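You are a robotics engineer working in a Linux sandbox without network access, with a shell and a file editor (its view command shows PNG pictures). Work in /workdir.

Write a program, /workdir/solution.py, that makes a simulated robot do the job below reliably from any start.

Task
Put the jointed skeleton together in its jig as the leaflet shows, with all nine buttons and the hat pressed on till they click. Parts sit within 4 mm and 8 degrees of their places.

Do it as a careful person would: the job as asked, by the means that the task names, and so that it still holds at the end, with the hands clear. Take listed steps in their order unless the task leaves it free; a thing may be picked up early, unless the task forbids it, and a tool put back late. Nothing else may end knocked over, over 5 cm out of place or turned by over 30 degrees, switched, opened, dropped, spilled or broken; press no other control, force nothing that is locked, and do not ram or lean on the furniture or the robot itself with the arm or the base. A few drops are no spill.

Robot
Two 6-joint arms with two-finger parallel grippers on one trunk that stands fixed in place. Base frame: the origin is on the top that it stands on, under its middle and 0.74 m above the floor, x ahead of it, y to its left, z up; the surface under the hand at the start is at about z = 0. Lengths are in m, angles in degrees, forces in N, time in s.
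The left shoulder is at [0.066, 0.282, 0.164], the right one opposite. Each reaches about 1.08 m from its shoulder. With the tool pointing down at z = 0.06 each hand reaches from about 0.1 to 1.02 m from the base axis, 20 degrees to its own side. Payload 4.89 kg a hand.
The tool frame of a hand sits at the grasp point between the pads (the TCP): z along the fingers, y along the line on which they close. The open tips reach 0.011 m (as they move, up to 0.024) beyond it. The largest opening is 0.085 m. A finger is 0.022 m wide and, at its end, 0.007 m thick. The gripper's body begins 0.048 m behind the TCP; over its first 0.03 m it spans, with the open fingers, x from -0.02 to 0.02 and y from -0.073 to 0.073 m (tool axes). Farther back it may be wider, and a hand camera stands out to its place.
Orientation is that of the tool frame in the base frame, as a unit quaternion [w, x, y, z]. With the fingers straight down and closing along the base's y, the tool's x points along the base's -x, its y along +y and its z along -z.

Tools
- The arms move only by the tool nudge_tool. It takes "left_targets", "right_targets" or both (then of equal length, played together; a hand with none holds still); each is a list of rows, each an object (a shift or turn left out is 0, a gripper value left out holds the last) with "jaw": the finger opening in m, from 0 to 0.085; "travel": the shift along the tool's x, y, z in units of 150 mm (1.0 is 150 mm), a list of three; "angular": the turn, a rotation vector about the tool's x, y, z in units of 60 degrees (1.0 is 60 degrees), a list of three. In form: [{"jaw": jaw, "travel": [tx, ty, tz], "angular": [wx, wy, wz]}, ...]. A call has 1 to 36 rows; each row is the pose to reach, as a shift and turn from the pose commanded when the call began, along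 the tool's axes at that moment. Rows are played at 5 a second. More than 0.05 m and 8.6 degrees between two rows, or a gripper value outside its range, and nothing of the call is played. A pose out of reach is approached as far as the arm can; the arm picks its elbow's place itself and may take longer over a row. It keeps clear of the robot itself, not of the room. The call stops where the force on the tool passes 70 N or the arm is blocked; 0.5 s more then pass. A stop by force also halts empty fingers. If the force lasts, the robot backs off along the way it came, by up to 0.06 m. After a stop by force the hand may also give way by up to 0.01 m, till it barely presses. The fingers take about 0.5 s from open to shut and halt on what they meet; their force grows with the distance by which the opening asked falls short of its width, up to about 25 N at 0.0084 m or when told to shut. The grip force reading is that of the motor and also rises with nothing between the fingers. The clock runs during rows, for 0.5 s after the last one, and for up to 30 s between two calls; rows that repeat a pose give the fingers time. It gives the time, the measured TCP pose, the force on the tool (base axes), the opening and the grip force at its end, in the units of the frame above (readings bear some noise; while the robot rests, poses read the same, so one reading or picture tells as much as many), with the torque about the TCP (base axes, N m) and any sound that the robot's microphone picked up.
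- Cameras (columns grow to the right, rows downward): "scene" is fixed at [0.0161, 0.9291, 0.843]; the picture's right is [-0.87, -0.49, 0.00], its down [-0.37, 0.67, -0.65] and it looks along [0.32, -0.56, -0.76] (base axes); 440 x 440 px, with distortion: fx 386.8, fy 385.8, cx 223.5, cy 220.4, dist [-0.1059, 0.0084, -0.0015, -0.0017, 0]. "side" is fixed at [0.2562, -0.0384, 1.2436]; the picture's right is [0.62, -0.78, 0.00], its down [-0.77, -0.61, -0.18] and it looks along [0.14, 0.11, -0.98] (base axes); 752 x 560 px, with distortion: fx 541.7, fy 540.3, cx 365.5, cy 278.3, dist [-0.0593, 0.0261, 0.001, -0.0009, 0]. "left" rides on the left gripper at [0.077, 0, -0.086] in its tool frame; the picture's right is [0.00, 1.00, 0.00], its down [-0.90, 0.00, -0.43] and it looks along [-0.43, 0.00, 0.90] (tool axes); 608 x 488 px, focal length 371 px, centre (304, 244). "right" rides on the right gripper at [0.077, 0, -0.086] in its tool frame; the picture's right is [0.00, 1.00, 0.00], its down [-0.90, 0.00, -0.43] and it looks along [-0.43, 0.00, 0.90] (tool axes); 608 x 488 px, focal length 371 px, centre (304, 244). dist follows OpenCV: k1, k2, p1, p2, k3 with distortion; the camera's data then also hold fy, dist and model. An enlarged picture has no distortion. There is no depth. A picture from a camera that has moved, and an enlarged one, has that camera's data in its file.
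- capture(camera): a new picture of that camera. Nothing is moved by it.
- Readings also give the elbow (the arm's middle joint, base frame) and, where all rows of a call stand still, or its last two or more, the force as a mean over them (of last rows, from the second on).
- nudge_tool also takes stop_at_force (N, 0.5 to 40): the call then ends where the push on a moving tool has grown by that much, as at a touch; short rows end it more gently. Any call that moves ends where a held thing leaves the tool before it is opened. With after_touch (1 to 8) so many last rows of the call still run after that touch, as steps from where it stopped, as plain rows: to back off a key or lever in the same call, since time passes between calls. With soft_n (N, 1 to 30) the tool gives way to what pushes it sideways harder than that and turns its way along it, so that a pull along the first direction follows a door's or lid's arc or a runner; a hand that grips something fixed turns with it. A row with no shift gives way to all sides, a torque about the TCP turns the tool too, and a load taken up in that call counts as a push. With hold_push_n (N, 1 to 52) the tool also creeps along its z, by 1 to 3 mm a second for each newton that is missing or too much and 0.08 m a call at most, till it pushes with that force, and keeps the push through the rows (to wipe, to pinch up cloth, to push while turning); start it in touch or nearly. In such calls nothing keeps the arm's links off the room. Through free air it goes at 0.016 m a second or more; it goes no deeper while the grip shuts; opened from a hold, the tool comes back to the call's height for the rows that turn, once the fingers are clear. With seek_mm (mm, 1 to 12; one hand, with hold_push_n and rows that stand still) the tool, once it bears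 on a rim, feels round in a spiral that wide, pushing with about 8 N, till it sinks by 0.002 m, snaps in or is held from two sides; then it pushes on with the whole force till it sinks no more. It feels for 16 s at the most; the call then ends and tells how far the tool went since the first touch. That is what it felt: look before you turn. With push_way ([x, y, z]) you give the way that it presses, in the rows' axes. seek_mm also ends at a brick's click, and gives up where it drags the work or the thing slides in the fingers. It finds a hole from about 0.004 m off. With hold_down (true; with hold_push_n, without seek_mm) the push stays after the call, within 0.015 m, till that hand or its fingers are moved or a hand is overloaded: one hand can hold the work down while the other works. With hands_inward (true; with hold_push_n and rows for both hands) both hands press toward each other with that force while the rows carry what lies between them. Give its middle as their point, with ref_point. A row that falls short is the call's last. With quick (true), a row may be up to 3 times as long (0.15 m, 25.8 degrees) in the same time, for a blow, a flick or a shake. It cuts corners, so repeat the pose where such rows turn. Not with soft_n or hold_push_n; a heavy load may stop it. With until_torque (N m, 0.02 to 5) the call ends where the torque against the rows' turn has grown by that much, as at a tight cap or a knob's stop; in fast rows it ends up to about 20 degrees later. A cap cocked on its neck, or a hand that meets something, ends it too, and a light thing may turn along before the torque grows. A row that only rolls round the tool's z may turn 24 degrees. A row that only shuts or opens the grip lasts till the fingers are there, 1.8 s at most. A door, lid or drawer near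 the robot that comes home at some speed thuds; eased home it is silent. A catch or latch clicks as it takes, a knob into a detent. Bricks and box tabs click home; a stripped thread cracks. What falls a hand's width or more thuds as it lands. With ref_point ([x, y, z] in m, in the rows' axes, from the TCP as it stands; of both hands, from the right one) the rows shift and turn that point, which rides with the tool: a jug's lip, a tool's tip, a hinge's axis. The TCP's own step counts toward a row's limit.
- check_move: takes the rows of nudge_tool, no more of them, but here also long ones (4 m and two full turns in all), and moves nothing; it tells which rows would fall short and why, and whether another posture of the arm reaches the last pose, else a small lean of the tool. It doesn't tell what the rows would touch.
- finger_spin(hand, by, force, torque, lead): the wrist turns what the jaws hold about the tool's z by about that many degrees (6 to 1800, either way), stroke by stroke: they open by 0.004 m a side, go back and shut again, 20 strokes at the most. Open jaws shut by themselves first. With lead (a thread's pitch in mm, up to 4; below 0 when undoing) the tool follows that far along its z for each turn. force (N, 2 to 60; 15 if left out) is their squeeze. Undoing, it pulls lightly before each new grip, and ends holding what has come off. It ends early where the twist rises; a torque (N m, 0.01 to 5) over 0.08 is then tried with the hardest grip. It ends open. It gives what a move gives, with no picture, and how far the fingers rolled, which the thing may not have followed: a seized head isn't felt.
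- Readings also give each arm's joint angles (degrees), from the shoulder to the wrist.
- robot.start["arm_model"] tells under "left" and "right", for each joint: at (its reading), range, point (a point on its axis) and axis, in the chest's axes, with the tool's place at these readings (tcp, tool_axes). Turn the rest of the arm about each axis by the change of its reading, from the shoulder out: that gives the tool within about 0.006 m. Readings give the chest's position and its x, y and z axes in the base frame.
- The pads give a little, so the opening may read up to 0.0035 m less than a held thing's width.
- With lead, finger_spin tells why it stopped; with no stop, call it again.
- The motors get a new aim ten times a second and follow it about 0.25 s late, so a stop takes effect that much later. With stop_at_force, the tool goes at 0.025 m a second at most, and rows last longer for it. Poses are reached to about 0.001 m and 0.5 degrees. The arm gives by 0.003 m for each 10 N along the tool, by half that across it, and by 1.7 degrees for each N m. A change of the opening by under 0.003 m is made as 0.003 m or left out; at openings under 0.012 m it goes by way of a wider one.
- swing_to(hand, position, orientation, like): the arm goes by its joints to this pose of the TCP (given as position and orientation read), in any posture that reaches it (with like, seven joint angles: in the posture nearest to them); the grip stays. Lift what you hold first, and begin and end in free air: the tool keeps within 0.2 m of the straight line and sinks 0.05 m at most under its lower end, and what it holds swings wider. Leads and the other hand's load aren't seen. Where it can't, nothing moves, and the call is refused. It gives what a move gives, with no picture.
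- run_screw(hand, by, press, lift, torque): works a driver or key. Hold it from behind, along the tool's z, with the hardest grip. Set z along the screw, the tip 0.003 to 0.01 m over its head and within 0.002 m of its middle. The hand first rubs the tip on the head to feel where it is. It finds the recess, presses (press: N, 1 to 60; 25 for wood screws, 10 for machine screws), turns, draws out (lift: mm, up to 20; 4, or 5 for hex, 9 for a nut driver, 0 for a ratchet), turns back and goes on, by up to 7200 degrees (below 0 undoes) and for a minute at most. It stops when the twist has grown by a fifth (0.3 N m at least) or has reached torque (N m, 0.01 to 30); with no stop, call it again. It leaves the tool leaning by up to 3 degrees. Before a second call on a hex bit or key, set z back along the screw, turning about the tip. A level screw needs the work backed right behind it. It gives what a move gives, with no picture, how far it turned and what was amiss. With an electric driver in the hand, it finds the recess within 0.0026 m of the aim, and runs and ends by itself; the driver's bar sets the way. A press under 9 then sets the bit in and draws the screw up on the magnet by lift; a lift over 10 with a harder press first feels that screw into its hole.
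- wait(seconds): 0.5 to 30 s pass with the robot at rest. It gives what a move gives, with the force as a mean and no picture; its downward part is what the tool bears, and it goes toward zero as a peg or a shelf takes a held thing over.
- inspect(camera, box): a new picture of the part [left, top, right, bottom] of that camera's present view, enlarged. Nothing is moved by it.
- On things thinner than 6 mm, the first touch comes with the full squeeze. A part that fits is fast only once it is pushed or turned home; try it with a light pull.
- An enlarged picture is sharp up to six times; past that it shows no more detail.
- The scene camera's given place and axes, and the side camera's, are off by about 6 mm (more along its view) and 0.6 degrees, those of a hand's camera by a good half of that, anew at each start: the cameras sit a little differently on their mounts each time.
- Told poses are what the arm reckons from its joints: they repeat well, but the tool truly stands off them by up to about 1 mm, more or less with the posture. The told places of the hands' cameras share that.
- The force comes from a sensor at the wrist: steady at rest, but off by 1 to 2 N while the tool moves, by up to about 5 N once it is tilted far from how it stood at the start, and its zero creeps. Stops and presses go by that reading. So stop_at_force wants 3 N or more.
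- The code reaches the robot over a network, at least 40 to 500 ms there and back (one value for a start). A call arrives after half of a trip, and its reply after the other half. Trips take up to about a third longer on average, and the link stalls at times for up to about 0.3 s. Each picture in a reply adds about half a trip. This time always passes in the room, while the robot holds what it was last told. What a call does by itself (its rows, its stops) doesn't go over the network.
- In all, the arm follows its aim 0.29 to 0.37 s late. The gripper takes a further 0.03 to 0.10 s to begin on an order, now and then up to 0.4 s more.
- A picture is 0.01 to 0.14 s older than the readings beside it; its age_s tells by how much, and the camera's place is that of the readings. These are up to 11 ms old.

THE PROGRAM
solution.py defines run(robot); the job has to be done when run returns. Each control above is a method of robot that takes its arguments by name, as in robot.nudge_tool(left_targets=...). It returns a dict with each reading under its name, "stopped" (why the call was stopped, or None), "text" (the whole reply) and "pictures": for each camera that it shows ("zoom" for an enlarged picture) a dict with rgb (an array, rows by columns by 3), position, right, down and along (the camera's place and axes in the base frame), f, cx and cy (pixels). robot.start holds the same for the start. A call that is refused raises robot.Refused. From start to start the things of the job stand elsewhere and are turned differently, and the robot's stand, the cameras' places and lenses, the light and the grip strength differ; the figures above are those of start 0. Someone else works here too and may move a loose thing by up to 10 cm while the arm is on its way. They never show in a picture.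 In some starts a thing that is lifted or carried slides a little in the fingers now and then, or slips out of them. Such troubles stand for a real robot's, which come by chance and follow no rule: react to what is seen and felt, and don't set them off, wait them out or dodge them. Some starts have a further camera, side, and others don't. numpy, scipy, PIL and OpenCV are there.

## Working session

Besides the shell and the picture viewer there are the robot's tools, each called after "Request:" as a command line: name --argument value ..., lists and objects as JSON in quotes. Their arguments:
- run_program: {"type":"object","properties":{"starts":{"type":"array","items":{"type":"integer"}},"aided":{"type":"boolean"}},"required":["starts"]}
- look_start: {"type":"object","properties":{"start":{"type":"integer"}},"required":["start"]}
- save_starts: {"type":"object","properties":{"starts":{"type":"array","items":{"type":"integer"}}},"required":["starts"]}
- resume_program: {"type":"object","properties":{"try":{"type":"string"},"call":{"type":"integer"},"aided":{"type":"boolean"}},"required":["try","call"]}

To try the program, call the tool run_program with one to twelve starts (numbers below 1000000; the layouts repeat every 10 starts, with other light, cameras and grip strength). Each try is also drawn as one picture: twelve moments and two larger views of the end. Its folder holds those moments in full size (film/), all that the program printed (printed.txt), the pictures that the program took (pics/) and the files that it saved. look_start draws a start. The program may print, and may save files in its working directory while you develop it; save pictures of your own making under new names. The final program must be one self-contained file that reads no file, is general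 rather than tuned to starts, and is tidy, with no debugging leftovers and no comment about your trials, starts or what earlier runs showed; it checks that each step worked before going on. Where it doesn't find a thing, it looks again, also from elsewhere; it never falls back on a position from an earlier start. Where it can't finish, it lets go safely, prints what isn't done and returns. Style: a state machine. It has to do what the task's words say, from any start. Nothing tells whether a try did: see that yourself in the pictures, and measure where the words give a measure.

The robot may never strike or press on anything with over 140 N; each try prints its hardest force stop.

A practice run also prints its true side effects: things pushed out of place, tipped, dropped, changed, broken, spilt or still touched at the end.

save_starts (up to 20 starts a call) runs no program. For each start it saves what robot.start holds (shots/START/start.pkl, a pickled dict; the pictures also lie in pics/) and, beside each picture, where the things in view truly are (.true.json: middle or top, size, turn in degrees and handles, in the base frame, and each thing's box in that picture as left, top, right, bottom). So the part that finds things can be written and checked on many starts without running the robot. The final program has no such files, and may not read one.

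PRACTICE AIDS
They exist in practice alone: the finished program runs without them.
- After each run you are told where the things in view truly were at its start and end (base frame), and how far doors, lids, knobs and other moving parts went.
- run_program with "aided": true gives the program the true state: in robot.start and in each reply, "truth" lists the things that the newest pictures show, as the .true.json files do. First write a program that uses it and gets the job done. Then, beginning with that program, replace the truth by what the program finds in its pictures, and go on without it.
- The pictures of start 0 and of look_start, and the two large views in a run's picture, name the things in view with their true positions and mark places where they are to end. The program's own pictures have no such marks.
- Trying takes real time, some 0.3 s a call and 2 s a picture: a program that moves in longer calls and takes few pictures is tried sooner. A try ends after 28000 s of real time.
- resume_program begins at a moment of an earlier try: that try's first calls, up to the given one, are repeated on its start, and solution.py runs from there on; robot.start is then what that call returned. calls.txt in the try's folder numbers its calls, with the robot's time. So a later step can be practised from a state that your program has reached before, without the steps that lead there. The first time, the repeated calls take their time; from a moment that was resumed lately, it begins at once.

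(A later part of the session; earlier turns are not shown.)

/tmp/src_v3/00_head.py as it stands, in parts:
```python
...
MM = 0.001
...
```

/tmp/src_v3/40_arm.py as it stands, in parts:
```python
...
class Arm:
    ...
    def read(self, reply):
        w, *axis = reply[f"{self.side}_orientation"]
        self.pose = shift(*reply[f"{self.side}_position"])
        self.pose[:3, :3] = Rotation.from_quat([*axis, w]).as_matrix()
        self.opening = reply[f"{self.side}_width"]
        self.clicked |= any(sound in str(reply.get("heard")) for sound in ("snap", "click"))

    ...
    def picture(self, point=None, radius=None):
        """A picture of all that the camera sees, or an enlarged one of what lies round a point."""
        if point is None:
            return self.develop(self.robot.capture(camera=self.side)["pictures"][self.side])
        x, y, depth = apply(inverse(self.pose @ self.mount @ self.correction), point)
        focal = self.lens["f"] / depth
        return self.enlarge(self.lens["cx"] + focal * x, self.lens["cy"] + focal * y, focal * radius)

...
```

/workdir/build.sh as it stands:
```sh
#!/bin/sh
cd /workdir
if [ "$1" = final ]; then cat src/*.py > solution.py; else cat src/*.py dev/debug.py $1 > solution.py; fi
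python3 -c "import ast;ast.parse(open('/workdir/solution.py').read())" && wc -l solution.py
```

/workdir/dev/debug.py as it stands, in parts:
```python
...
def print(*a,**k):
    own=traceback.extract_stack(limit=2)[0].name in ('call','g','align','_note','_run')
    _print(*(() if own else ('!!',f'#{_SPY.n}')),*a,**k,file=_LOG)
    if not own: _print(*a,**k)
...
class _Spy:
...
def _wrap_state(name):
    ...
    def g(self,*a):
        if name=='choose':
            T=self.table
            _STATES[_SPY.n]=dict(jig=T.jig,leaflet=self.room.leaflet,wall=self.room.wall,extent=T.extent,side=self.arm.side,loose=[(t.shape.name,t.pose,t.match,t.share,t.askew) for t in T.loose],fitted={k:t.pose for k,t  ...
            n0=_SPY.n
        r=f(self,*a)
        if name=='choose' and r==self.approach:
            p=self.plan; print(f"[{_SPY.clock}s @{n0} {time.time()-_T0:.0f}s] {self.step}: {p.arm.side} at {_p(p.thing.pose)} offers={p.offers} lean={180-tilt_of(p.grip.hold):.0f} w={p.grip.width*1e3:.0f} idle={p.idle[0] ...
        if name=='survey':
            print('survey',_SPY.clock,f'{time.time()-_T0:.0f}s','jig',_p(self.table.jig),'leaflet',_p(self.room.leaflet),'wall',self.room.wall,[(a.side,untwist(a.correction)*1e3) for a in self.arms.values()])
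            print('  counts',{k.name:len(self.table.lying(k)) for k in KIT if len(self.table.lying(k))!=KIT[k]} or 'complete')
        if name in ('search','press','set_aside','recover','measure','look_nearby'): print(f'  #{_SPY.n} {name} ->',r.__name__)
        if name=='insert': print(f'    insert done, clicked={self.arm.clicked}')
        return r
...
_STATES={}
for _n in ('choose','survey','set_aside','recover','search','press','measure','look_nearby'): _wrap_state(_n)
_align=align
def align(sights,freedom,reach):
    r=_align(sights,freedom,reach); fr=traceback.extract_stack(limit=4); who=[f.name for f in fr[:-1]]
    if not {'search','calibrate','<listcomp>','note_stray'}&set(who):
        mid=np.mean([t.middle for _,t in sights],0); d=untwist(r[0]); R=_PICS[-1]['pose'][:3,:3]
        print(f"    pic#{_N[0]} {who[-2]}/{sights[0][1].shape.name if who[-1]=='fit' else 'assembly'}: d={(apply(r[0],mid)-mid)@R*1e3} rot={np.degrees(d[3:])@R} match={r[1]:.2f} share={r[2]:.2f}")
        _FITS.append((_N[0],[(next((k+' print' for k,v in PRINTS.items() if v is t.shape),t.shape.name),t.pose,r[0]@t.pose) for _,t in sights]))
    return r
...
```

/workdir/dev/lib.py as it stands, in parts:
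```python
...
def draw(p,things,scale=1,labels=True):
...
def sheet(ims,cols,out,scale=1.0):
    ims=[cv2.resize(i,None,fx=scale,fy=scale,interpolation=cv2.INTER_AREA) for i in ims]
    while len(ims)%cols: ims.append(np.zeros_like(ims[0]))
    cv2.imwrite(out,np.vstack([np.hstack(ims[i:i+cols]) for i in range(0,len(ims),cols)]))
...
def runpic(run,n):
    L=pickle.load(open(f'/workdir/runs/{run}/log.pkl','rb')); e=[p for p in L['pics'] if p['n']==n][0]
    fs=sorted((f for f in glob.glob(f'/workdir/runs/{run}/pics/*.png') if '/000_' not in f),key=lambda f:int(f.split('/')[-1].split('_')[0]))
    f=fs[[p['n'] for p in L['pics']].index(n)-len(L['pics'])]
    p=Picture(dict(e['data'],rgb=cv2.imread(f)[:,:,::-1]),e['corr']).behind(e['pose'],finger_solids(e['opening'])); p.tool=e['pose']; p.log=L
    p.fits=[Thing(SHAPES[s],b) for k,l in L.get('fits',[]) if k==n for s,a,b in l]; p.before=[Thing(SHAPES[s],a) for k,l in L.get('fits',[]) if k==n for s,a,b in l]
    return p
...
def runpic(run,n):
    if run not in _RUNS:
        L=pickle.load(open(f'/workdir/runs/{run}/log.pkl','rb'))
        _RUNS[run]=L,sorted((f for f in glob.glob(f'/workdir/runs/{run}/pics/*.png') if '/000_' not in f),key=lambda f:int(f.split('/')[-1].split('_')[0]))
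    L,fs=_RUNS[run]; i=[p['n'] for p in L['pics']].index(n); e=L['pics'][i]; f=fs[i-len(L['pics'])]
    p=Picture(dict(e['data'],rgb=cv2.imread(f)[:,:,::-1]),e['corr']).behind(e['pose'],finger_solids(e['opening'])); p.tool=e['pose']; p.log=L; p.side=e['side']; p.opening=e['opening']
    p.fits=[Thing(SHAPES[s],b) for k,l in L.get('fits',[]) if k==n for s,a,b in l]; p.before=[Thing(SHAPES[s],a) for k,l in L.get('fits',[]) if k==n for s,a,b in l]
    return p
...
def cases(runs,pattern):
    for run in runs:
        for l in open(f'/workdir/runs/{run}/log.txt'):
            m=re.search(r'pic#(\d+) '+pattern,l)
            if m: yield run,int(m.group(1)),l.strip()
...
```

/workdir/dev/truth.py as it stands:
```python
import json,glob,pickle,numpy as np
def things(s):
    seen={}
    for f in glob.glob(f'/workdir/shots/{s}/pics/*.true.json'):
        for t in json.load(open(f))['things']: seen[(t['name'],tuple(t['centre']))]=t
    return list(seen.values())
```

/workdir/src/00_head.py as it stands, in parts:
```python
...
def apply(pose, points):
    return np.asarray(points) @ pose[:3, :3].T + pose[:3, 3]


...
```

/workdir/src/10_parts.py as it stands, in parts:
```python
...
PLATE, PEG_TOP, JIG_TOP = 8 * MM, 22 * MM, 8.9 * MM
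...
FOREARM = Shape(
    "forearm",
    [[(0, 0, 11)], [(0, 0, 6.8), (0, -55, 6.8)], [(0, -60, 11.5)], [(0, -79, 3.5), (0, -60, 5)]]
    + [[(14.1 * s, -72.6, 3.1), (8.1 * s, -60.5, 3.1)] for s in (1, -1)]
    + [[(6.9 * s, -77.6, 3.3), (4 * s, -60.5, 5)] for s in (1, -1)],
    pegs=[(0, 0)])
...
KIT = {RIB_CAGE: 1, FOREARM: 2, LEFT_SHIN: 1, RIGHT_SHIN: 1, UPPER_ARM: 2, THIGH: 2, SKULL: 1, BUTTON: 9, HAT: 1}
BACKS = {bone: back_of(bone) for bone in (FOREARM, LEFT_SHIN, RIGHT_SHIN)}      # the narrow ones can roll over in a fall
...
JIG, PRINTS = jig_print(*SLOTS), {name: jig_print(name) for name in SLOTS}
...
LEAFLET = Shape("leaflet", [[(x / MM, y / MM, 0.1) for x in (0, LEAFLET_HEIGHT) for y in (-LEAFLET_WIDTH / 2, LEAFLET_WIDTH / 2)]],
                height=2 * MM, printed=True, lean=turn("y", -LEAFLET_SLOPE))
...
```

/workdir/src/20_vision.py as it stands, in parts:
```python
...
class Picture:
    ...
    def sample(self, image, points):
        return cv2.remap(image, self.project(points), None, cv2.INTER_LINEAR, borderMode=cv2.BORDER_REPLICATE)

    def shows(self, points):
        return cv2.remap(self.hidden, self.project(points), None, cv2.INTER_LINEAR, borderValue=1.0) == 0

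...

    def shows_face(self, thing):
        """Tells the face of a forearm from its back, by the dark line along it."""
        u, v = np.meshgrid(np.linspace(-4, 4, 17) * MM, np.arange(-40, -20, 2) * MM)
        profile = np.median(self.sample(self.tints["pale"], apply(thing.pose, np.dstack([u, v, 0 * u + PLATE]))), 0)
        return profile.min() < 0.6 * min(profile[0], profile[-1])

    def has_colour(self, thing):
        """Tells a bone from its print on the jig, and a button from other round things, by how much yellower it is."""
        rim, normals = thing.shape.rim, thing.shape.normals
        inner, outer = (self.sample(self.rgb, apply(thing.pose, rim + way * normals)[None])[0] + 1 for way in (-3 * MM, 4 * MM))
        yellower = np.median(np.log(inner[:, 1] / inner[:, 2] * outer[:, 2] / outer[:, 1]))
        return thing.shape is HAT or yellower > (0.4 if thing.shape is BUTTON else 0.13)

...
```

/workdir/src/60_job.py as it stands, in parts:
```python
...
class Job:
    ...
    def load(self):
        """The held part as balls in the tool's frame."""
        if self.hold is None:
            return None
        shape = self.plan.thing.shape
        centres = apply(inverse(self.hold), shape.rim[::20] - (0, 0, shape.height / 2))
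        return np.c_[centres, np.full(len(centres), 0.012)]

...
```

```bash
cd /workdir; cat src/60_job.py
```

```text
# ---------------------------------------------------------------- the job

def view(x, y, z, yaw, pitch=0):
    return flat(x, y, z, yaw) @ turn("y", pitch) @ DOWN


def mirrored(side, pose):
    mirror = mirror_of(side)
    return pose * mirror * mirror[:, None]


JIG_SEARCH = [view(0.36, y, 0.42, 0, 15) for y in (0.05, -0.2, 0.25)]
JIG_VIEWS = [(90, -90, 0.34, 0), (50, -60, 0.13, 0), (0, -60, 0.14, 90), (10, -130, 0.14, -90), (-50, -120, 0.13, 180),
             (-40, -80, 0.3, 180)]                        # u, v, height and yaw, from the jig's origin
OVERVIEWS = [(0, -115, 0.24, 0), (0, -115, 0.24, 180)]
SURVEY = [view(0.2, 0.17, 0.36, -140, 10), view(0.5, 0.53, 0.38, 0, 5), view(0.36, 0.46, 0.38, 165, 5)]
SECOND_SURVEY = [view(0.58, 0.3, 0.38, 45, 5), view(0.4, 0.64, 0.3, 10, 10), view(0.27, 0.66, 0.3, 150, 0),
                 view(0.26, 0.16, 0.32, -160, 5), view(0.56, 0.05, 0.38, 0, 10), view(0.36, 0.2, 0.34, 20, 10)]
LOOK, CARRY = 0.06, 0.048                                 # heights for a look at a part, and of a carried part
TRIES = 24                                                # fresh starts and setbacks, for each step


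@dataclass(eq=False)
class Plan:
    thing: Thing
    arm: Arm
    grip: Grip
    idle: np.ndarray                                      # the posture in which the other arm waits
    offers: int                                           # how often the part may be offered to its seat; 0: only set aside
    cost: float

    @property
    def tool(self):
        return self.thing.pose @ self.grip.hold


def lift_from(pose):
    """How far a part is lifted from a pose to be carried."""
    return max(CARRY - pose[2, 3], 0.026)


def tightness(spare):
    """The cost of having only so much room to spare."""
    return np.where(spare > 0, 12 * np.maximum(1 - spare / AMPLE, 0), np.inf)


class Job:
    """The state machine. Each state is a method that returns the next state, or None at the end."""

    def __init__(self, robot):
        self.robot = robot
        self.arms = {side: Arm(robot, side) for side in ("left", "right")}
        self.arm = self.arms["left"]                      # the one at work
        self.room, self.table = Room(), Table()
        self.step = self.plan = None
        self.hold = None                                  # the tool's pose in the frame of the part that it holds
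        self.seat = self.goal = None                      # where that part is to go: as noted, and as the hand sees it
        self.lost_at = None                               # where a part was last known to be
        self.measured_for = None                          # the kind of part for which the pegs have been measured
        self.tries, self.misses = Counter(), Counter()    # by step
        self.failures = Counter()                         # by step, arm and grip

    def run(self):
        state = self.begin
        while state:
            try:
                state = state()
            except (Setback, self.robot.Refused) as setback:
                print(f"{self.step or 'Setting up'}: {setback}")
                state = None if state == self.finish else self.recover if self.may_try() else self.finish
        missing = [step for step in STEPS if step not in self.table.fitted]
        print(f"Not done: {', '.join(missing)}." if missing else "The skeleton is put together.")

    def may_try(self):
        self.tries[self.step] += 1 if self.step else TRIES // 4
        return self.tries[self.step] < TRIES

    @property
    def shape(self):
        return STEPS[self.step]

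    @property
    def load(self):
        """The held part as balls in the tool's frame."""
        if self.hold is None:
            return None
        shape = self.plan.thing.shape
        centres = apply(inverse(self.hold), shape.rim[::20] - (0, 0, shape.height / 2))
        return np.c_[centres, np.full(len(centres), 0.012)]

    # ------------------------------------------------------------ getting about

    def other(self, arm):
        return self.arms[opposite(arm.side)]

    def travel(self, arm, pose, opening=None, then=()):
        """Takes a hand to a pose, if the robot allows a way there and on through further poses. Tells whether it does."""
        for poses in self.room.routes(arm.side, arm.posture, posture_of(arm.side, pose), self.other(arm).posture, self.load):
            if arm.allows([*poses, *then]):
                arm.follow(poses, opening)
                return True
            if then and arm.allows(poses):
                break
        return False

    def rest(self, arm, posture=RESTS[0]):
        there = np.abs((arm.posture - posture) / (2, 0.01, 0.01, 3, 3, 3)).max() < 1
        return there or self.travel(arm, Figure(arm.side, posture).tool[0])

    def spare(self, arm, tools, idle=RESTS[0], load=None):
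        """The least clearance over each series of tool poses (the last axis of poses)."""
        postures = posture_of(arm.side, tools.reshape(-1, 4, 4))
        return self.room.clearance(arm.side, postures, idle, load).reshape(tools.shape[:-2]).min(-1)

    # ------------------------------------------------------------ looking

    def look_from(self, arm, pose):
        """A picture from a pose, or None if the hand can't get there."""
        if self.spare(arm, pose[None]) < 0 or not self.rest(self.other(arm)) or not self.travel(arm, pose, 0.085):
            return None
        self.arm = arm
        return arm.picture()

    def over_jig(self, u, v, height, yaw):
        return view(*apply(self.table.jig, (u * MM, v * MM, 0))[:2], height, yaw)

    def beside_leaflet(self, picture):
        return picture.behind(self.room.leaflet, LEAFLET.solids)

    def look_round(self, arm, pose, shapes=KIT):
        """Notes what can be seen from a pose. Enlarged pictures are exposed anew, so they show what glare hides."""
        picture = self.look_from(arm, pose)
        if picture is None:
            return None
        picture = self.beside_leaflet(picture)
        self.table.note(picture, shapes)
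        glare = picture.behind_things([self.table.plate]).glare()
        for _ in range(6):
            density = cv2.blur(np.float32(glare), (130, 130), borderType=cv2.BORDER_CONSTANT)
            _, most, _, (column, row) = cv2.minMaxLoc(cv2.GaussianBlur(density, (0, 0), 10))
            if most < 0.08:
                break
            self.table.note(self.beside_leaflet(arm.enlarge(column, row, 95)), shapes)
            glare[max(row - 60, 0):row + 60, max(column - 75, 0):column + 75] = 0
        return picture

    def look_for_part(self, arm, pose):
        """Tells whether one more part for the present step can be seen from a pose."""
        known = len(self.table.lying(self.shape))
        picture = self.look_round(arm, pose, [self.shape])
        if picture and len(self.table.lying(self.shape)) <= known:
            self.table.note_stray(picture, self.shape)
        return len(self.table.lying(self.shape)) > known

    # ------------------------------------------------------------ planning

    def plans_for(self, thing):
        """The better ways to take a thing."""
        grips = GRIPS[thing.shape]
        holds = np.array([grip.hold for grip in grips])
        tools = thing.pose @ holds
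        series = np.stack([raised(tools, height) for height in (0, LOOK / 3, LOOK)], 1)
        costs = np.interp(self.table.crowding(thing, grips) / MM, (-12, -1, 3), (80, 8, 0)) + [grip.cost for grip in grips]
        fits = np.array([grip.direct for grip in grips])
        seated = np.array(self.table.seats(self.step))[None] @ holds[fits][:, None]
        seated = np.stack([seated, raised(seated, CARRY)], 2)
        plans = []
        for arm in self.arms.values():
            postures = posture_of(arm.side, tools)
            effort = np.abs(postures[:, 5]) / 200 + postures[:, 1] + (arm is not self.arm)
            effort += [3 * self.failures[self.step, arm, grip] for grip in grips]
            for rank, idle in enumerate(RESTS):
                spare, onward = self.spare(arm, series, idle), np.full(len(grips), np.inf)
                if thing.upside_down:
                    onward[fits] = 0
                elif spare.max() > 0 and not thing.askew:
                    onward[fits] = tightness(self.spare(arm, seated, idle).max(1)) / 2
                total = costs + effort + 0.5 * rank + tightness(spare) + np.minimum(onward, 8)
                plans += [Plan(thing, arm, grips[i], idle, 3 * (onward[i] < 8), total[i]) for i in np.argsort(total)[:12] if spare[i] > 0]
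                if total.min() < 3 or spare.max() < -0.5:
                    break
        return sorted(plans, key=lambda plan: plan.cost)

    # ------------------------------------------------------------ the states

    def begin(self):
        for arm in self.arms.values():
            arm.follow(arm.line(shift(0, 0, max(0.36 - arm.pose[2, 3], 0)) @ arm.aim, 0.03))
        return self.find_jig

    def find_jig(self):
        for arm in self.arms.values():
            for pose in JIG_SEARCH:
                picture = self.look_from(arm, mirrored(arm.side, pose))
                for thing in distinct(picture.search([JIG], freedom=LOOSE)) if picture else []:
                    self.table.jig = levelled(thing.pose)
                    return self.survey
        raise Setback("the jig isn't to be seen")

    def survey(self):
        """Each hand in turn calibrates its camera on the jig and looks over its side of the table."""
        edges = []
        for arm in self.arms.values():
            pictures = []
            for place in JIG_VIEWS:
                picture = self.look_from(arm, self.over_jig(*place))
                pictures += [picture] if picture else []
                if picture and self.room.leaflet is None:
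                    self.room.leaflet = next((thing.pose for thing in distinct(picture.search([LEAFLET], freedom=LOOSE))), None)
            if len(pictures) < 4 or self.room.leaflet is None:
                raise Setback("the jig or the leaflet isn't seen from enough sides")
            arm.correction, jig, match = calibrate(pictures, self.table.jig)
            if match < 0.8:
                raise Setback("the pictures of the jig don't agree")
            self.table.jig = levelled(jig)
            self.room.leaflet = levelled(pictures[0].fit(LEAFLET, self.room.leaflet, LOOSE, 8 * MM).pose)
            for picture in (pictures[0], pictures[-1]):
                self.table.note(self.beside_leaflet(picture))
            pictures = [self.look_round(arm, mirrored(arm.side, pose)) for pose in SURVEY]
            edges += [picture.table_edge() for picture in pictures if picture]
        self.room.wall = min(filter(None, edges), default=self.room.wall)
        for arm in (self.arm, self.other(self.arm)):
            for pose in SECOND_SURVEY:
                if not self.table.complete:
                    self.look_round(arm, mirrored(arm.side, pose))
        return self.choose

    def choose(self):
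        """Takes up the next step of the leaflet, and brings a hand over a part for it."""
        self.plan = None
        self.step = next((step for step in STEPS if step not in self.table.fitted), None)
        if self.step is None or not self.may_try():
            return self.finish
        if self.step not in SLOTS and self.measured_for is not self.shape:
            return self.measure
        plans = [plan for thing in self.table.lying(self.shape) for plan in self.plans_for(thing)]
        for plan in sorted(plans, key=lambda plan: (not plan.thing.askew, plan.cost))[:60]:
            descent = [raised(plan.tool, height) for height in np.linspace(LOOK, 0, 6)]
            if self.rest(self.other(plan.arm), plan.idle) and self.travel(plan.arm, descent[0], plan.grip.opening, descent):
                self.plan, self.arm = plan, plan.arm
                return self.approach
        return self.search

    def measure(self):
        """Measures the fitted bones against each other, and so their pegs."""
        self.measured_for = self.shape
        for arm in (self.arm, self.other(self.arm)):
            for place in OVERVIEWS:
                picture = self.look_from(arm, self.over_jig(*place))
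                if picture:
                    self.table.remeasure(picture)
                    return self.choose
        return self.choose

    def search(self):
        """Looks from further places until a part for the step shows."""
        for arm in (self.arm, self.other(self.arm)):
            poses = [self.over_jig(*place) for place in OVERVIEWS] + [mirrored(arm.side, pose) for pose in SURVEY + SECOND_SURVEY]
            if any(self.look_for_part(arm, pose) for pose in poses):
                return self.choose
        print(f"{self.step}: no part for it is found within reach")
        return self.finish

    def look_nearby(self):
        """Looks for a part that has been moved or has slipped, from over its last place."""
        place, self.lost_at = self.lost_at[:2], None
        away = place - (BASE * mirror_of(self.arm.side)[:3])[:2]
        x, y = place + away * (np.clip(np.linalg.norm(away), 0.3, 0.8) / np.linalg.norm(away) - 1)
        for height, yaws in ((0.2, (0, 45, -45, 90, -90)), (0.3, (180, 135, -135, 90, -90))):
            poses = [view(x, y, height, yaw_of(self.arm.aim @ DOWN) + yaw) for yaw in yaws]
            pose = next((pose for pose in poses if self.spare(self.arm, pose[None]) > AMPLE / 2), None)
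            if pose is not None and self.look_for_part(self.arm, pose):
                break
        return self.choose

    def approach(self):
        """Looks closely whether the part still lies as noted, and just how."""
        thing = self.plan.thing
        picture = self.arm.picture(thing.middle, thing.shape.radius + 0.03)
        level = picture.fit(thing.shape, levelled(thing.pose), LEVEL, 5 * MM)
        askew = picture.fit(thing.shape, thing.pose, ASKEW, 6 * MM)
        before = thing.shape, thing.askew
        thing.askew = askew.match > level.match + 0.15 or thing.askew and askew.pose[2, 3] > 4 * MM
        seen = askew if thing.askew else level
        if seen.match < 0.65 or seen.share < 0.3:
            self.table.loose.remove(thing)
            self.lost_at = thing.middle
            raise Setback("the part is no longer where it was")
        if thing.shape is BUTTON:
            seen.pose = flat(*seen.pose[:3, 3], yaw_of(thing.pose))
        if self.shape is FOREARM:
            thing.shape = FOREARM if picture.shows_face(seen) else BACKS[FOREARM]
        if thing.upside_down:
            seen, thing.askew = askew, True
        thing.pose = seen.pose if thing.askew else levelled(seen.pose)
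        return self.grasp if (thing.shape, thing.askew) == before else self.choose

    def grasp(self):
        arm, plan, tool = self.arm, self.plan, self.plan.tool
        doubt = 3 * MM if plan.thing.askew else 0
        arm.settle(raised(tool, self.shape.height + 3 * MM + doubt))
        arm.feel(deeper(tool, doubt), 6, 2.5 * MM)
        self.lost_at = plan.thing.middle
        if arm.short_of(tool) > 3 * MM + doubt:
            raise Setback("the fingers met something on the way down")
        arm.grip(0)
        if not -4.5 * MM < arm.opening - plan.grip.width < 2 * MM:
            self.table.loose.remove(plan.thing)
            raise Setback("the fingers didn't close on the part")
        along, _, depth = (inverse(tool) @ arm.pose)[:3, 3]
        self.hold, self.lost_at = plan.grip.hold @ shift(along, 0, depth), None
        self.table.take(plan.thing)
        arm.retreat(lift_from(plan.thing.pose))
        return self.set_aside if not plan.offers else self.turn_over if plan.thing.upside_down else self.carry

    def turn_over(self):
        """Stands a bone that lay upside down on its end, tilted past upright, and lets it tip onto its back."""
        arm = self.arm
        self.plan.offers = 0
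        standing = pivot_on_end(self.shape, 70) @ shift(0, 0, PLATE) @ turn("y", 180) @ self.hold
        arm.follow(arm.line(shift(0, 0, 0.08) @ arm.aim, 0.02))
        for things in self.table.free_spots(self.shape, arm.pose):
            tools = np.array([thing.pose for thing in things]) @ standing
            series = np.stack([shift(0, 0, 0.06) @ tools, tools], 1)
            spare = self.spare(arm, series, self.plan.idle, self.load)
            best = np.argmax(spare)
            if spare[best] > 0.01 and self.travel(arm, series[best, 0], then=[tools[best]]):
                arm.play(arm.line(shift(0, 0, -5 * MM) @ tools[best], 3 * MM), stop_at_force=3)
                arm.grip(0.05)
                self.hold, self.lost_at = None, things[best].middle
                arm.follow(arm.line(shift(0, 0, 0.08) @ arm.aim, 0.02))
                return self.look_nearby
        return self.set_aside

    def set_aside(self):
        """Lays the held part on a free spot, from which it can be taken in a grip that suits the jig."""
        arm = self.arm
        self.plan.offers = 0
        for roomy in (True, False):
            for things in self.table.free_spots(self.plan.thing.shape, arm.pose @ inverse(self.hold)):
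                tools = np.array([thing.pose for thing in things]) @ self.hold
                series = np.stack([raised(tools, CARRY), tools], 1)
                costs = tightness(self.spare(arm, series, self.plan.idle, self.load))
                best = np.argmin(costs + np.abs(posture_of(arm.side, tools)[:, 5] - arm.posture[5]) / 400)
                if costs[best] == np.inf or roomy and not any(plan.offers and plan.cost < 10 for plan in self.plans_for(things[best])):
                    continue
                if self.travel(arm, series[best, 0], then=[tools[best]]):
                    arm.follow(arm.line(raised(tools[best], 0.02), 0.015))
                    arm.feel(deeper(tools[best], 8 * MM), 3, 2.5 * MM)
                    self.table.loose.append(things[best])
                    self.release()
                    return self.choose
        print(f"{self.step}: there is no free spot on the table")
        return self.finish

    def release(self):
        self.arm.grip(self.arm.opening + 2 * PLAY)
        self.hold = None
        self.arm.retreat(LOOK, 0.025)

    def carry(self):
        """Takes the part over its seat."""
        arm, seats = self.arm, self.table.seats(self.step)
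        self.plan.offers -= 1
        tools = np.array(seats) @ self.hold
        series = np.stack([raised(tools, lift_from(seats[0])), tools], 1)
        costs = tightness(self.spare(arm, series, self.plan.idle, self.load))
        for i in np.argsort(costs + np.abs(posture_of(arm.side, tools)[:, 5] - arm.posture[5]) / 40):
            if costs[i] < np.inf and self.travel(arm, series[i, 0], then=[tools[i]]):
                self.seat = seats[i]
                return self.sight
        self.plan.offers = 0
        raise Setback("there is no clear way to the jig")

    def sight(self):
        """Measures how the part lies in the fingers, and where its seat is."""
        arm, shape = self.arm, self.shape
        picture = arm.picture()
        freedom = np.array([2, 2, 0.3, 1, 1, 0.1] if shape is BUTTON else [3, 3, 0.4, 8, 8, 20]) * MM
        fit = picture.fit_or_askew if shape.tint == "pale" else picture.fit
        held = fit(shape, arm.pose @ inverse(self.hold), freedom, 3 * MM)
        picky = self.tries[self.step] < 3                 # later on, a new grip would hardly be better
        if held.match < (0.65 if picky else 0.3) or tilt_of(held.pose) > (2 if picky and self.step not in SLOTS else 6):
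            self.plan.offers = 0
            raise Setback("the part doesn't lie right in the fingers")
        self.hold = inverse(held.pose) @ arm.pose
        self.goal = self.table.offset(picture.behind_things([held])) @ self.seat
        return self.insert

    def insert(self):
        """Lowers the part onto its seat. After several misses, it tries a little to this side and to that."""
        arm, snaps = self.arm, self.shape in (BUTTON, HAT)
        misses = self.misses[self.step]
        tool = shift(*MM * (misses > 1) * COMPASS[68 * misses % len(COMPASS)], 0) @ self.goal @ self.hold
        arm.clicked = False
        arm.settle(raised(tool, 0.011 if self.step in SLOTS else 0.009 if snaps else 0.017))
        arm.feel(deeper(tool, 2 * MM), 7)
        if arm.short_of(tool) > 3 * MM and not (snaps and arm.clicked):
            self.misses[self.step] += 1
            raise Setback("the part doesn't go down on its seat")
        if snaps and not arm.clicked:
            arm.feel(deeper(tool, 7 * MM), 25)
        self.release()
        return self.press if snaps and not arm.clicked else self.check

    def press(self):
        """Presses a part that hasn't clicked yet with the tips of the shut fingers."""
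        arm = self.arm
        top = self.goal @ shift(0, 0, 11 * MM if self.shape is BUTTON else PLATE)
        tool = view(*top[:2, 3], top[2, 3] + tip_at(0), yaw_of(arm.aim @ DOWN))
        arm.grip(0)
        arm.settle(raised(tool, 0.01))
        arm.feel(deeper(tool, 0.013), 40)
        arm.retreat(LOOK, 0.025)
        arm.grip(self.plan.grip.opening)
        return self.check

    def check(self):
        """Looks whether the part lies in its seat, and notes just how."""
        shape, picture = self.shape, self.arm.picture()
        offset = self.table.offset(picture.behind(self.seat, shape.solids))
        free = picture.fit(shape, offset @ self.seat, np.array([3, 3, 2, 30, 30, 50]) * MM, 3 * MM)
        pose = inverse(offset) @ picture.fit(shape, offset @ self.seat, SEATED, 3 * MM).pose
        there = free.match > 0.6 and distance(pose, self.seat) < 3 * MM and tilt_of(free.pose) < 3
        if not there and not (self.arm.clicked and shape in (BUTTON, HAT)):
            self.lost_at = self.seat[:3, 3]
            raise Setback("the part isn't in its place")
        self.table.fitted[self.step] = Thing(shape, levelled(pose, self.seat[2, 3]) if there else self.seat)
        return self.choose

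    def recover(self):
        """Gets the hand clear after a setback. A part that is still held is offered again or laid down, a lost one looked for."""
        arm, plan = self.arm, self.plan
        if self.step is None:
            return self.begin
        if plan is None:
            return self.choose
        self.failures[self.step, arm, plan.grip] += 1
        if self.hold is not None:
            self.measured_for = None
            arm.grip(0)
            part = arm.pose @ inverse(self.hold)
            if arm.opening > plan.grip.width / 2:
                arm.retreat(max(CARRY - part[2, 3], 0))
                return self.carry if plan.offers else self.set_aside
            self.hold, self.lost_at = None, apply(part, self.shape.middle)
        self.plan = None
        if arm.pose[2, 3] < 0.075:
            arm.grip(max(arm.opening + PLAY, plan.grip.opening))
            arm.retreat(LOOK)
        return self.choose if self.lost_at is None else self.look_nearby

    def finish(self):
        """Lets go of what may still be held, and takes both hands clear."""
        if self.hold is not None:
            self.arm.feel(raised(self.arm.aim, -(self.arm.pose @ inverse(self.hold))[2, 3]), 4)
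            self.release()
        for arm in (self.arm, self.other(self.arm)):
            self.rest(arm)


def run(robot):
    Job(robot).run()
```

```bash
cd /workdir; cat dev/t_plan.py; echo ------; cat dev/lib.py; echo ------; cat dev/mkresume.py; echo -----; cat dev/seg.sh; ls -t dev | head -10; ls /tmp/*.py
```

```text
exec(open('/workdir/dev/lib.py').read())
# dry run of the planner on known and random layouts
class Fake:
    Refused=KeyError
class FArm(Arm):
    def __init__(s,robot,side):
        s.side=side; s.aim=s.pose=Figure(side,RESTS[0]).tool[0]; s.opening=0.085; s.clicked=False; s.rows=0; s.high=0
    def allows(s,p): return True
    def play(s,poses,jaw=None,**o):
        s.aim=s.pose=poses[-1]; s.rows+=len(poses)
        if JOB.hold is not None: s.high=max(s.high,max(p[2,3] for p in poses))
    def grip(s,o): s.opening=JOB.plan.grip.width if o==0 else o
    def feel(s,goal,force,stride=0): s.aim=s.pose=goal if JOB.hold is None else deeper(goal,-8*MM)
Arm=FArm
class Dry(Job):
    def begin(s): return s.choose
    def measure(s): s.measured=True; return s.choose
    def search(s):
        for t in s.table.lying(s.shape): s.notes.append(f'NOPLAN {s.step} {t.middle[:2].round(3)} y{yaw_of(t.pose):.0f}')
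        s.table.fitted[s.step]=Thing(s.shape,s.table.seats(s.step)[0]); return s.choose
    def approach(s):
        p=s.plan
        if p.cost>9 or not p.offers: s.notes.append(f'{s.step}@{p.thing.middle[:2].round(2)}{p.arm.side[0]} l{180-tilt_of(p.grip.hold):.0f} c{p.cost:.0f}{"" if p.offers else "*"}')
        return s.grasp
    def sight(s):
        s.arm.aim=s.arm.pose=raised(s.seat@s.hold,LOOK); s.hold=None; s.table.fitted[s.step]=Thing(s.shape,s.seat); return s.choose
def dry(S,loose):
    global JOB
    JOB=j=Dry(Fake()); j.notes=[]; j.table.jig=S['jig']; j.room.leaflet=S['leaflet']; j.room.wall=S['wall']; j.table.loose=loose; j.table.extent=np.max([np.zeros(180)]+[t.extent for t in (j.table.plate,*loose)],0)
    t0=time.time(); j.run(); print('   ',f'{time.time()-t0:.0f}s rows',sum(a.rows for a in j.arms.values()),'high',round(max(a.high for a in j.arms.values()),2),'; '.join(j.notes),flush=True)
LY=pickle.load(open('/tmp/layouts.pkl','rb'))
def scatter(S,rng):
    loose=[]; plate=Thing(JIG_PLATE,S['jig'])
    for shape,count in KIT.items():
        for _ in range(count):
            while True:
                t=Thing(shape,flat(rng.uniform(0.08,S['wall']-0.07),rng.uniform(-0.7,0.7),0,rng.uniform(0,360))@shift(*-shape.middle[:2],0)); o=t.outline
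                l=apply(inverse(S['leaflet']),o)
                if plate.gap(o).min()>0.012 and all(u.gap(o).min()>0.02 for u in loose) and np.hypot(o[:,0]-0.06,abs(o[:,1])-0.42).min()>0.093 and np.hypot(o[:,0],o[:,1]).min()>0.1 \
                   and (np.maximum(-l[:,0],abs(l[:,1])-0.213).min()>0.02) and o[:,0].max()<S['wall']-0.05 and o[:,0].min()>0.04: break
            loose.append(t)
    return loose
if sys.argv[1]=='known':
    for run,S in LY.items():
        print(run,end=' '); loose=[Thing(SHAPES[a],b,*c) for a,b,*c in S['loose']]
        loose=[t for t in loose if not(t.shape is BUTTON and any(u.shape is SKULL and u.gap(t.middle)<0 for u in loose))]
        dry(S,loose)
else:
    for seed in range(int(sys.argv[1]),int(sys.argv[2])):
        rng=np.random.default_rng(seed); S=dict(list(LY.values())[seed%len(LY)])
        if seed%3==0: S['jig']=flat(0.295,rng.choice([-0.056,0.044,0.144]),0,0); S['leaflet']=flat(0.52,S['jig'][1,3]-0.09,0,0)
        print(seed,S['jig'][:2,3].round(3),end=' '); dry(S,scatter(S,rng))
------
import glob,sys,pickle,time
sys.path.insert(0,'/workdir/dev')
from truth import things as truth_things
for f in sorted(glob.glob('/workdir/src/*.py')):
    exec(compile(open(f).read(),f,'exec'))
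def load(run,name,opening=0.085,corr=None):
    d=pickle.load(open(f'/workdir/runs/{run}/saved.pkl','rb'))[name]
    T=shift(*d['tcp']); T[:3,:3]=d['R']
    return Picture(d,np.eye(4) if corr is None else corr).behind(T,finger_solids(opening))
def draw(p,things,scale=1,labels=True):
    im=np.uint8(p.rgb[:,:,::-1]*(1-0.35*p.hidden[...,None])+p.hidden[...,None]*(0,60,0)).copy()
    im=cv2.resize(im,None,fx=scale,fy=scale,interpolation=cv2.INTER_CUBIC)
    for t in things:
        for u in (p.project(apply(t.pose,t.shape.rim[::2]))+0.5)*scale-0.5:
            if 0<=u[0]<im.shape[1]-1 and 0<=u[1]<im.shape[0]-1: im[int(u[1]+.5),int(u[0]+.5)]=(0,255,0) if t.shape.name!='jig' else (255,255,0)
        if labels:
            u=p.project(t.middle)*scale; cv2.putText(im,f'{t.shape.name[:5]} {t.match:.2f}',(int(u[0]),int(u[1])),0,0.45,(0,0,255),1,cv2.LINE_AA)
    return im
def sheet(ims,cols,out,scale=1.0):
    ims=[cv2.resize(i,None,fx=scale,fy=scale,interpolation=cv2.INTER_AREA) for i in ims]
    while len(ims)%cols: ims.append(np.zeros_like(ims[0]))
    cv2.imwrite(out,np.vstack([np.hstack(ims[i:i+cols]) for i in range(0,len(ims),cols)]))
SHAPES={s.name:s for s in [*KIT,JIG,LEAFLET]}|{k+' print':v for k,v in PRINTS.items()}
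def runpic(run,n):
    L=pickle.load(open(f'/workdir/runs/{run}/log.pkl','rb')); e=[p for p in L['pics'] if p['n']==n][0]
    fs=sorted((f for f in glob.glob(f'/workdir/runs/{run}/pics/*.png') if '/000_' not in f),key=lambda f:int(f.split('/')[-1].split('_')[0]))
    f=fs[[p['n'] for p in L['pics']].index(n)-len(L['pics'])]
    p=Picture(dict(e['data'],rgb=cv2.imread(f)[:,:,::-1]),e['corr']).behind(e['pose'],finger_solids(e['opening'])); p.tool=e['pose']; p.log=L
    p.fits=[Thing(SHAPES[s],b) for k,l in L.get('fits',[]) if k==n for s,a,b in l]; p.before=[Thing(SHAPES[s],a) for k,l in L.get('fits',[]) if k==n for s,a,b in l]
    return p
_RUNS={}
def runpic(run,n):
    if run not in _RUNS:
        L=pickle.load(open(f'/workdir/runs/{run}/log.pkl','rb'))
        _RUNS[run]=L,sorted((f for f in glob.glob(f'/workdir/runs/{run}/pics/*.png') if '/000_' not in f),key=lambda f:int(f.split('/')[-1].split('_')[0]))
    L,fs=_RUNS[run]; i=[p['n'] for p in L['pics']].index(n); e=L['pics'][i]; f=fs[i-len(L['pics'])]
    p=Picture(dict(e['data'],rgb=cv2.imread(f)[:,:,::-1]),e['corr']).behind(e['pose'],finger_solids(e['opening'])); p.tool=e['pose']; p.log=L; p.side=e['side']; p.opening=e['opening']
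    p.fits=[Thing(SHAPES[s],b) for k,l in L.get('fits',[]) if k==n for s,a,b in l]; p.before=[Thing(SHAPES[s],a) for k,l in L.get('fits',[]) if k==n for s,a,b in l]
    return p
import re
def cases(runs,pattern):
    for run in runs:
        for l in open(f'/workdir/runs/{run}/log.txt'):
            m=re.search(r'pic#(\d+) '+pattern,l)
            if m: yield run,int(m.group(1)),l.strip()
R19=['019_start%d'%s for s in (0,22,3,34,25,6,27,28,9)]
------
import sys,pickle
import numpy as np
run,n=sys.argv[1],int(sys.argv[2]); n0=int(sys.argv[3]) if len(sys.argv)>3 else n
L=pickle.load(open(f'/workdir/runs/{run}/log.pkl','rb'))
if n not in L['states']: print(sorted(L['states'])); sys.exit(1)
S=L['states'][n]
def plain(x):
    if isinstance(x,np.ndarray): return x.tolist()
    if isinstance(x,dict): return {k:plain(v) for k,v in x.items()}
    if isinstance(x,(list,tuple)): return [plain(v) for v in x]
    if isinstance(x,np.generic): return x.item()
    return x
open('/tmp/resume.py','w').write(f'''
_S={plain(S)!r}
_EXTRA=None
def _PREPARE(spy):
    A=np.array; spy.n={n0}+2
    spy.start=dict(spy.start,pictures={{s:spy._r.capture(camera=s)['pictures'][s] for s in ('left','right')}})
    job=Job(spy); shapes={{s.name:s for s in KIT}}; T=job.table
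    T.jig=A(_S['jig']); job.room.leaflet=A(_S['leaflet']); job.room.wall=_S.get('wall',0.78); T.loose=[Thing(shapes[a],A(b),*c) for a,b,*c in _S['loose']]
    T.extent=A(_S['extent']) if 'extent' in _S else np.max([t.extent for t in (T.plate,*T.loose)],0)
    T.fitted={{k:Thing(STEPS[k],A(v)) for k,v in _S['fitted'].items()}}; job.arm=job.arms[_S.get('side','left')]
    for k,a in job.arms.items(): a.correction=A(_S['corr'][k]); a.aim=A(_S['aim'][k]) if {n0==n} else a.aim
    job.begin=(lambda: _EXTRA(job)) if _EXTRA else job.choose
    return job
''')
-----
#!/bin/sh
# seg.sh RUN FROM TO
awk -v a=$2 -v b=$3 '{n=-1; if (match($0,/[#@][0-9]+/)) n=substr($0,RSTART+1,RLENGTH-1)+0; if(n>=0) cur=n; if(cur>=a&&cur<=b) print}' /workdir/runs/$1/log.txt | cut -c1-190
t_plan.py
mkresume.py
debug.py
t_sight.py
t_btn2.py
t_tint.py
t_btn.py
t_survey.py
seg.sh
lib.py
/tmp/a.py
/tmp/ck.py
/tmp/ck2.py
/tmp/ck3.py
/tmp/resume.py
/tmp/t.py
/tmp/t1.py
/tmp/t2.py
/tmp/t3.py
/tmp/t4.py
/tmp/t5.py
/tmp/t6.py
/tmp/t7.py
/tmp/t8.py
/tmp/t9.py
```

```bash
cd /workdir; ./build.sh; sh dev/seg.sh 022_start50 150 200 | cut -c1-220
```

```text
1517 solution.py
    #150 l n=7 [7] -> p=[446.  104.8  36.1] F=[0.8, 1.0, 1.7] w=0.0135  STOP
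       short 3.3 side [-0.71 -0.19]
    pic#153 check/assembly: d=[-1.04  0.53 -0.05] rot=[-0.02  0.04 -0.28] match=0.97 share=0.40
    pic#153 check/forearm: d=[ 1.15  0.02 -1.52] rot=[ 0.2   0.58 -0.03] match=0.97 share=0.80
    pic#153 check/forearm: d=[ 0.46  0.04 -0.05] rot=[ 0.   -0.   -0.04] match=0.97 share=0.80
[300.2s @153 489s] left shin: left at (614.4,614.6,-0.1 y-99.6 t0.0) offers=3 lean=0 w=14 idle=60.0 cost=0.8
    pic#156 approach/left shin: d=[-0.35 -1.05  0.02] rot=[-0.    0.01 -0.22] match=0.98 share=0.94
    pic#156 approach/left shin: d=[-0.15 -1.04 -0.72] rot=[ 1.15  0.8  -0.3 ] match=0.99 share=0.94
    #159 l n=5 [6] -> p=[586.7 618.7  25.2] F=[0.6, 0.7, -0.3] w=0.0205  
       short -0.1 side [-0.38 -0.41]
    #163 l n=20 [] -> p=[469.  528.   72.8] F=[0.4, 0.7, 0.4] w=0.0  stopped in row 5 (left hand): the held thing left the tool; the commanded pose is now the measured one
!! #163 left shin: stopped in row 5 (left hand): the held thing left the tool; the commanded pose is now the measured one
  #166 recover -> look_nearby
  #183 look_nearby -> choose
```

```bash
cd /workdir; cat > /tmp/sf.py <<'EOF'
exec(open('/workdir/dev/lib.py').read())
import os
runs=[r.split('/')[-1] for r in sorted(glob.glob('/workdir/runs/02[12]_*')) if os.path.exists(r+'/log.pkl')]
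seen=set(); ims=[]
for run,n,l in cases(runs,'approach/forearm'):
    if (run,n) in seen: continue
    seen.add((run,n))
    p=runpic(run,n); t=p.fits[0]
    u, v = np.meshgrid(np.linspace(-4, 4, 17) * MM, np.arange(-40, -20, 2) * MM)
    pr = np.median(p.sample(p.tints["pale"], apply(t.pose, np.dstack([u, v, 0 * u + PLATE]))), 0)
    r=pr.min()/min(pr[0],pr[-1])
    if r>0.3: print(run,n,round(float(r),2),l[-22:])
    elif len(ims)<2: ims.append(draw(p,[],1))
print(len(seen))
sheet(ims,2,'/tmp/g.png',0.8)
EOF
python3 /tmp/sf.py
```

```text
021_start51 147 1.0  match=0.15 share=0.99
021_start51 172 1.0  match=0.19 share=0.90
021_start51 196 1.0  match=0.20 share=0.91
021_start51 220 1.0  match=0.10 share=1.00
021_start51 244 1.0  match=0.13 share=1.00
021_start51 267 1.0  match=0.17 share=0.89
021_start51 294 1.0  match=0.14 share=1.00
021_start51 324 1.0  match=0.05 share=0.86
021_start54 103 0.59  match=0.91 share=0.83
022_start68 97 0.58  match=0.94 share=0.82
55
```

```bash
cd /workdir; cat > /tmp/sf2.py <<'EOF'
exec(open('/workdir/dev/lib.py').read())
ims=[]
for run,n in (('021_start54',103),('022_start68',97),('022_start50',[n for r,n,l in cases(['022_start50'],'approach/forearm')][0])):
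    p=runpic(run,n); t=p.fits[0]
    u, v = np.meshgrid(np.linspace(-6, 6, 25) * MM, np.arange(-40, -20, 2) * MM)
    for k in range(3):
        pr = np.median(p.sample(p.rgb[...,k].copy(), apply(t.pose, np.dstack([u, v, 0 * u + PLATE]))), 0); print(run,k,pr.round().astype(int))
    ims.append(draw(p,[],1))
sheet(ims,3,'/tmp/g.png',0.7)
EOF
python3 /tmp/sf2.py
```

```text
021_start54 0 [255 255 255 254 255 255 255 255 255 255 197 150 157 153 161 255 255 255
 255 255 255 255 255 255 255]
021_start54 1 [252 253 253 252 253 253 253 253 253 252 183 125 130 128 141 251 252 253
 253 253 253 253 253 253 253]
021_start54 2 [243 243 243 242 244 243 243 243 243 242 168 105 109 107 124 240 243 243
 243 243 243 243 243 242 242]
022_start68 0 [254 254 255 255 254 254 255 254 254 255 223 146 149 148 220 255 254 254
 255 255 255 255 255 254 254]
022_start68 1 [254 254 254 255 255 254 255 255 255 255 215 133 137 135 215 255 254 255
 254 255 255 255 255 255 254]
022_start68 2 [254 255 254 254 254 254 255 255 255 251 204 119 123 122 205 252 254 254
 255 255 255 255 254 254 254]
022_start50 0 [182 182 183 184 184 185 185 184 184 190 101  36  39  36  96 193 186 185
 184 184 186 185 185 184 185]
022_start50 1 [178 177 178 179 179 180 179 179 179 185  98  34  38  35  93 188 180 179
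 179 179 180 180 180 179 179]
022_start50 2 [160 160 161 161 162 162 162 161 162 169  89  33  39  34  84 172 162 162
 161 161 163 162 163 162 162]
```

View /tmp/g.png

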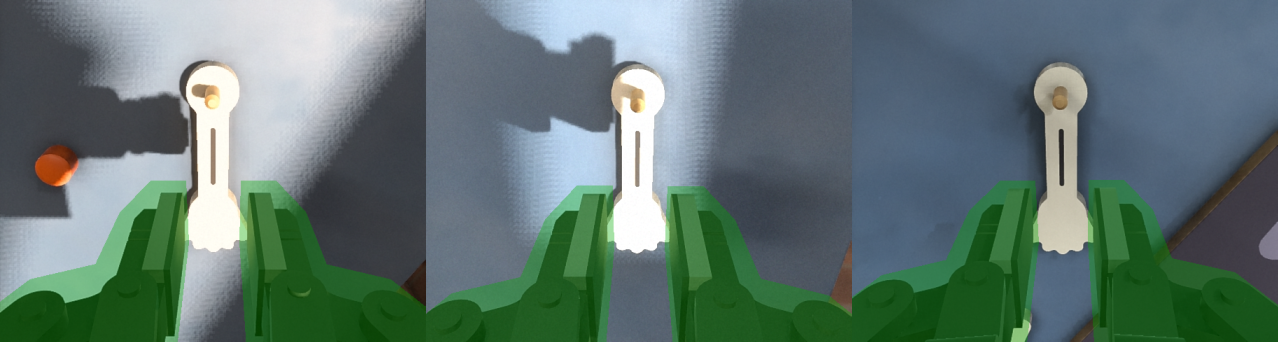

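```bash
cd /workdir; python3 - <<'EOF'
import re
p='src/20_vision.py'; s=open(p).read()
a=s.index('    def shows_face'); b=s.index('    def has_colour')
s=s[:a]+'''    def shows_back(self, forearm):
        """Tells the back of a forearm from its face, which has a dark line along it."""
        u, v = np.meshgrid(np.linspace(-4, 4, 17) * MM, np.arange(-40, -20, 2) * MM)
        points = apply(forearm.pose, np.dstack([u, v, 0 * u + PLATE]))
        profiles = self.sample(self.rgb, points)[self.shows(points).all(1), :, 2]
        if len(profiles) < 3:
            return forearm.upside_down
        profile = np.median(profiles, 0)
        return profile.min() > 0.85 * min(profile[0], profile[-1])

'''+s[b:]
open(p,'w').write(s)
p='src/60_job.py'; s=open(p).read()
s=s.replace("thing.shape = FOREARM if picture.shows_face(seen) else BACKS[FOREARM]","thing.shape = BACKS[FOREARM] if picture.shows_back(seen) else FOREARM")
open(p,'w').write(s)
p='dev/debug.py'; s=open(p).read()
s=s.replace("'measure','look_nearby'): print","'measure','look_nearby','turn_over'): print").replace("'measure','look_nearby'): _wrap_state","'measure','look_nearby','turn_over'): _wrap_state")
s=s.replace("{'search','calibrate','<listcomp>','note_stray'}&set(who)","{'search','calibrate','<listcomp>','note_stray'}&set(who)").replace("limit=4); who","limit=5); who")
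open(p,'w').write(s)
p='dev/lib.py'; s=open(p).read()
s=s.replace("SHAPES={s.name:s for s in [*KIT,JIG,LEAFLET]}","SHAPES={s.name:s for s in [*KIT,*BACKS.values(),JIG,LEAFLET]}")
open(p,'w').write(s)
p='dev/mkresume.py'; s=open(p).read()
s=s.replace("for s in KIT}}","for s in [*KIT,*BACKS.values()]}}")
open(p,'w').write(s)
p='dev/t_plan.py'; s=open(p).read()
s=s.replace("s.measured=True","s.measured_for=s.shape").replace("LY=pickle.load(open('/tmp/layouts.pkl','rb'))","LY=pickle.load(open('/tmp/layouts19.pkl','rb'))|pickle.load(open('/tmp/layouts.pkl','rb'))")
open(p,'w').write(s)
EOF
grep -n "limit=" dev/debug.py | cut -c1-200; timeout 550 python3 dev/t_plan.py known 2>&1 | cut -c1-330
```

```text
8:    own=traceback.extract_stack(limit=2)[0].name in ('call','g','align','_note','_run')
55:    r=_align(sights,freedom,reach); fr=traceback.extract_stack(limit=5); who=[f.name for f in fr[:-1]]
019_start0 The skeleton is put together.
    14s rows 1217 high 0.08 right forearm@[0.14 0.62]l l15 c11*; right knee button@[ 0.09 -0.32]r l45 c26*; hat@[ 0.16 -0.33]l l0 c10
019_start22 The skeleton is put together.
    11s rows 1038 high 0.08 skull@[ 0.17 -0.1 ]r l0 c9*
019_start3 The skeleton is put together.
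    15s rows 1243 high 0.08 left shin@[0.22 0.47]l l30 c12*; right hip button@[ 0.18 -0.36]l l0 c11; left knee button@[0.66 0.3 ]l l30 c14*; right knee button@[ 0.15 -0.36]r l45 c25*
019_start34 The skeleton is put together.
    9s rows 968 high 0.2 right forearm@[ 0.58 -0.16]l l0 c10; left shin@[0.24 0.56]l l15 c11*
019_start25 The skeleton is put together.
    12s rows 1173 high 0.08 rib cage@[0.24 0.46]l l30 c11*; right upper arm@[ 0.28 -0.44]r l15 c11*; right knee button@[ 0.65 -0.15]l l15 c11*
019_start6 The skeleton is put together.
    10s rows 1024 high 0.2 right knee button@[ 0.13 -0.31]r l30 c12*
019_start27 The skeleton is put together.
    10s rows 1018 high 0.08 left knee button@[0.2  0.39]r l0 c10; right knee button@[0.68 0.37]l l30 c13*; hat@[ 0.17 -0.32]l l0 c11
019_start28 The skeleton is put together.
    11s rows 1030 high 0.08 left shin@[0.22 0.52]l l15 c10*; right knee button@[0.17 0.38]l l45 c20*
019_start9 The skeleton is put together.
    10s rows 957 high 0.08 left shin@[0.67 0.35]l l15 c11*
021_start50 The skeleton is put together.
    11s rows 1044 high 0.08 right forearm@[0.14 0.62]l l15 c11*; NOPLAN right knee button [ 0.088 -0.322] y0; hat@[ 0.16 -0.33]l l0 c10
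021_start52 The skeleton is put together.
    10s rows 1037 high 0.08 skull@[ 0.17 -0.1 ]r l0 c9*
021_start54 The skeleton is put together.
    10s rows 974 high 0.2 right forearm@[ 0.58 -0.16]l l0 c9; left shin@[0.24 0.56]l l15 c11*
```

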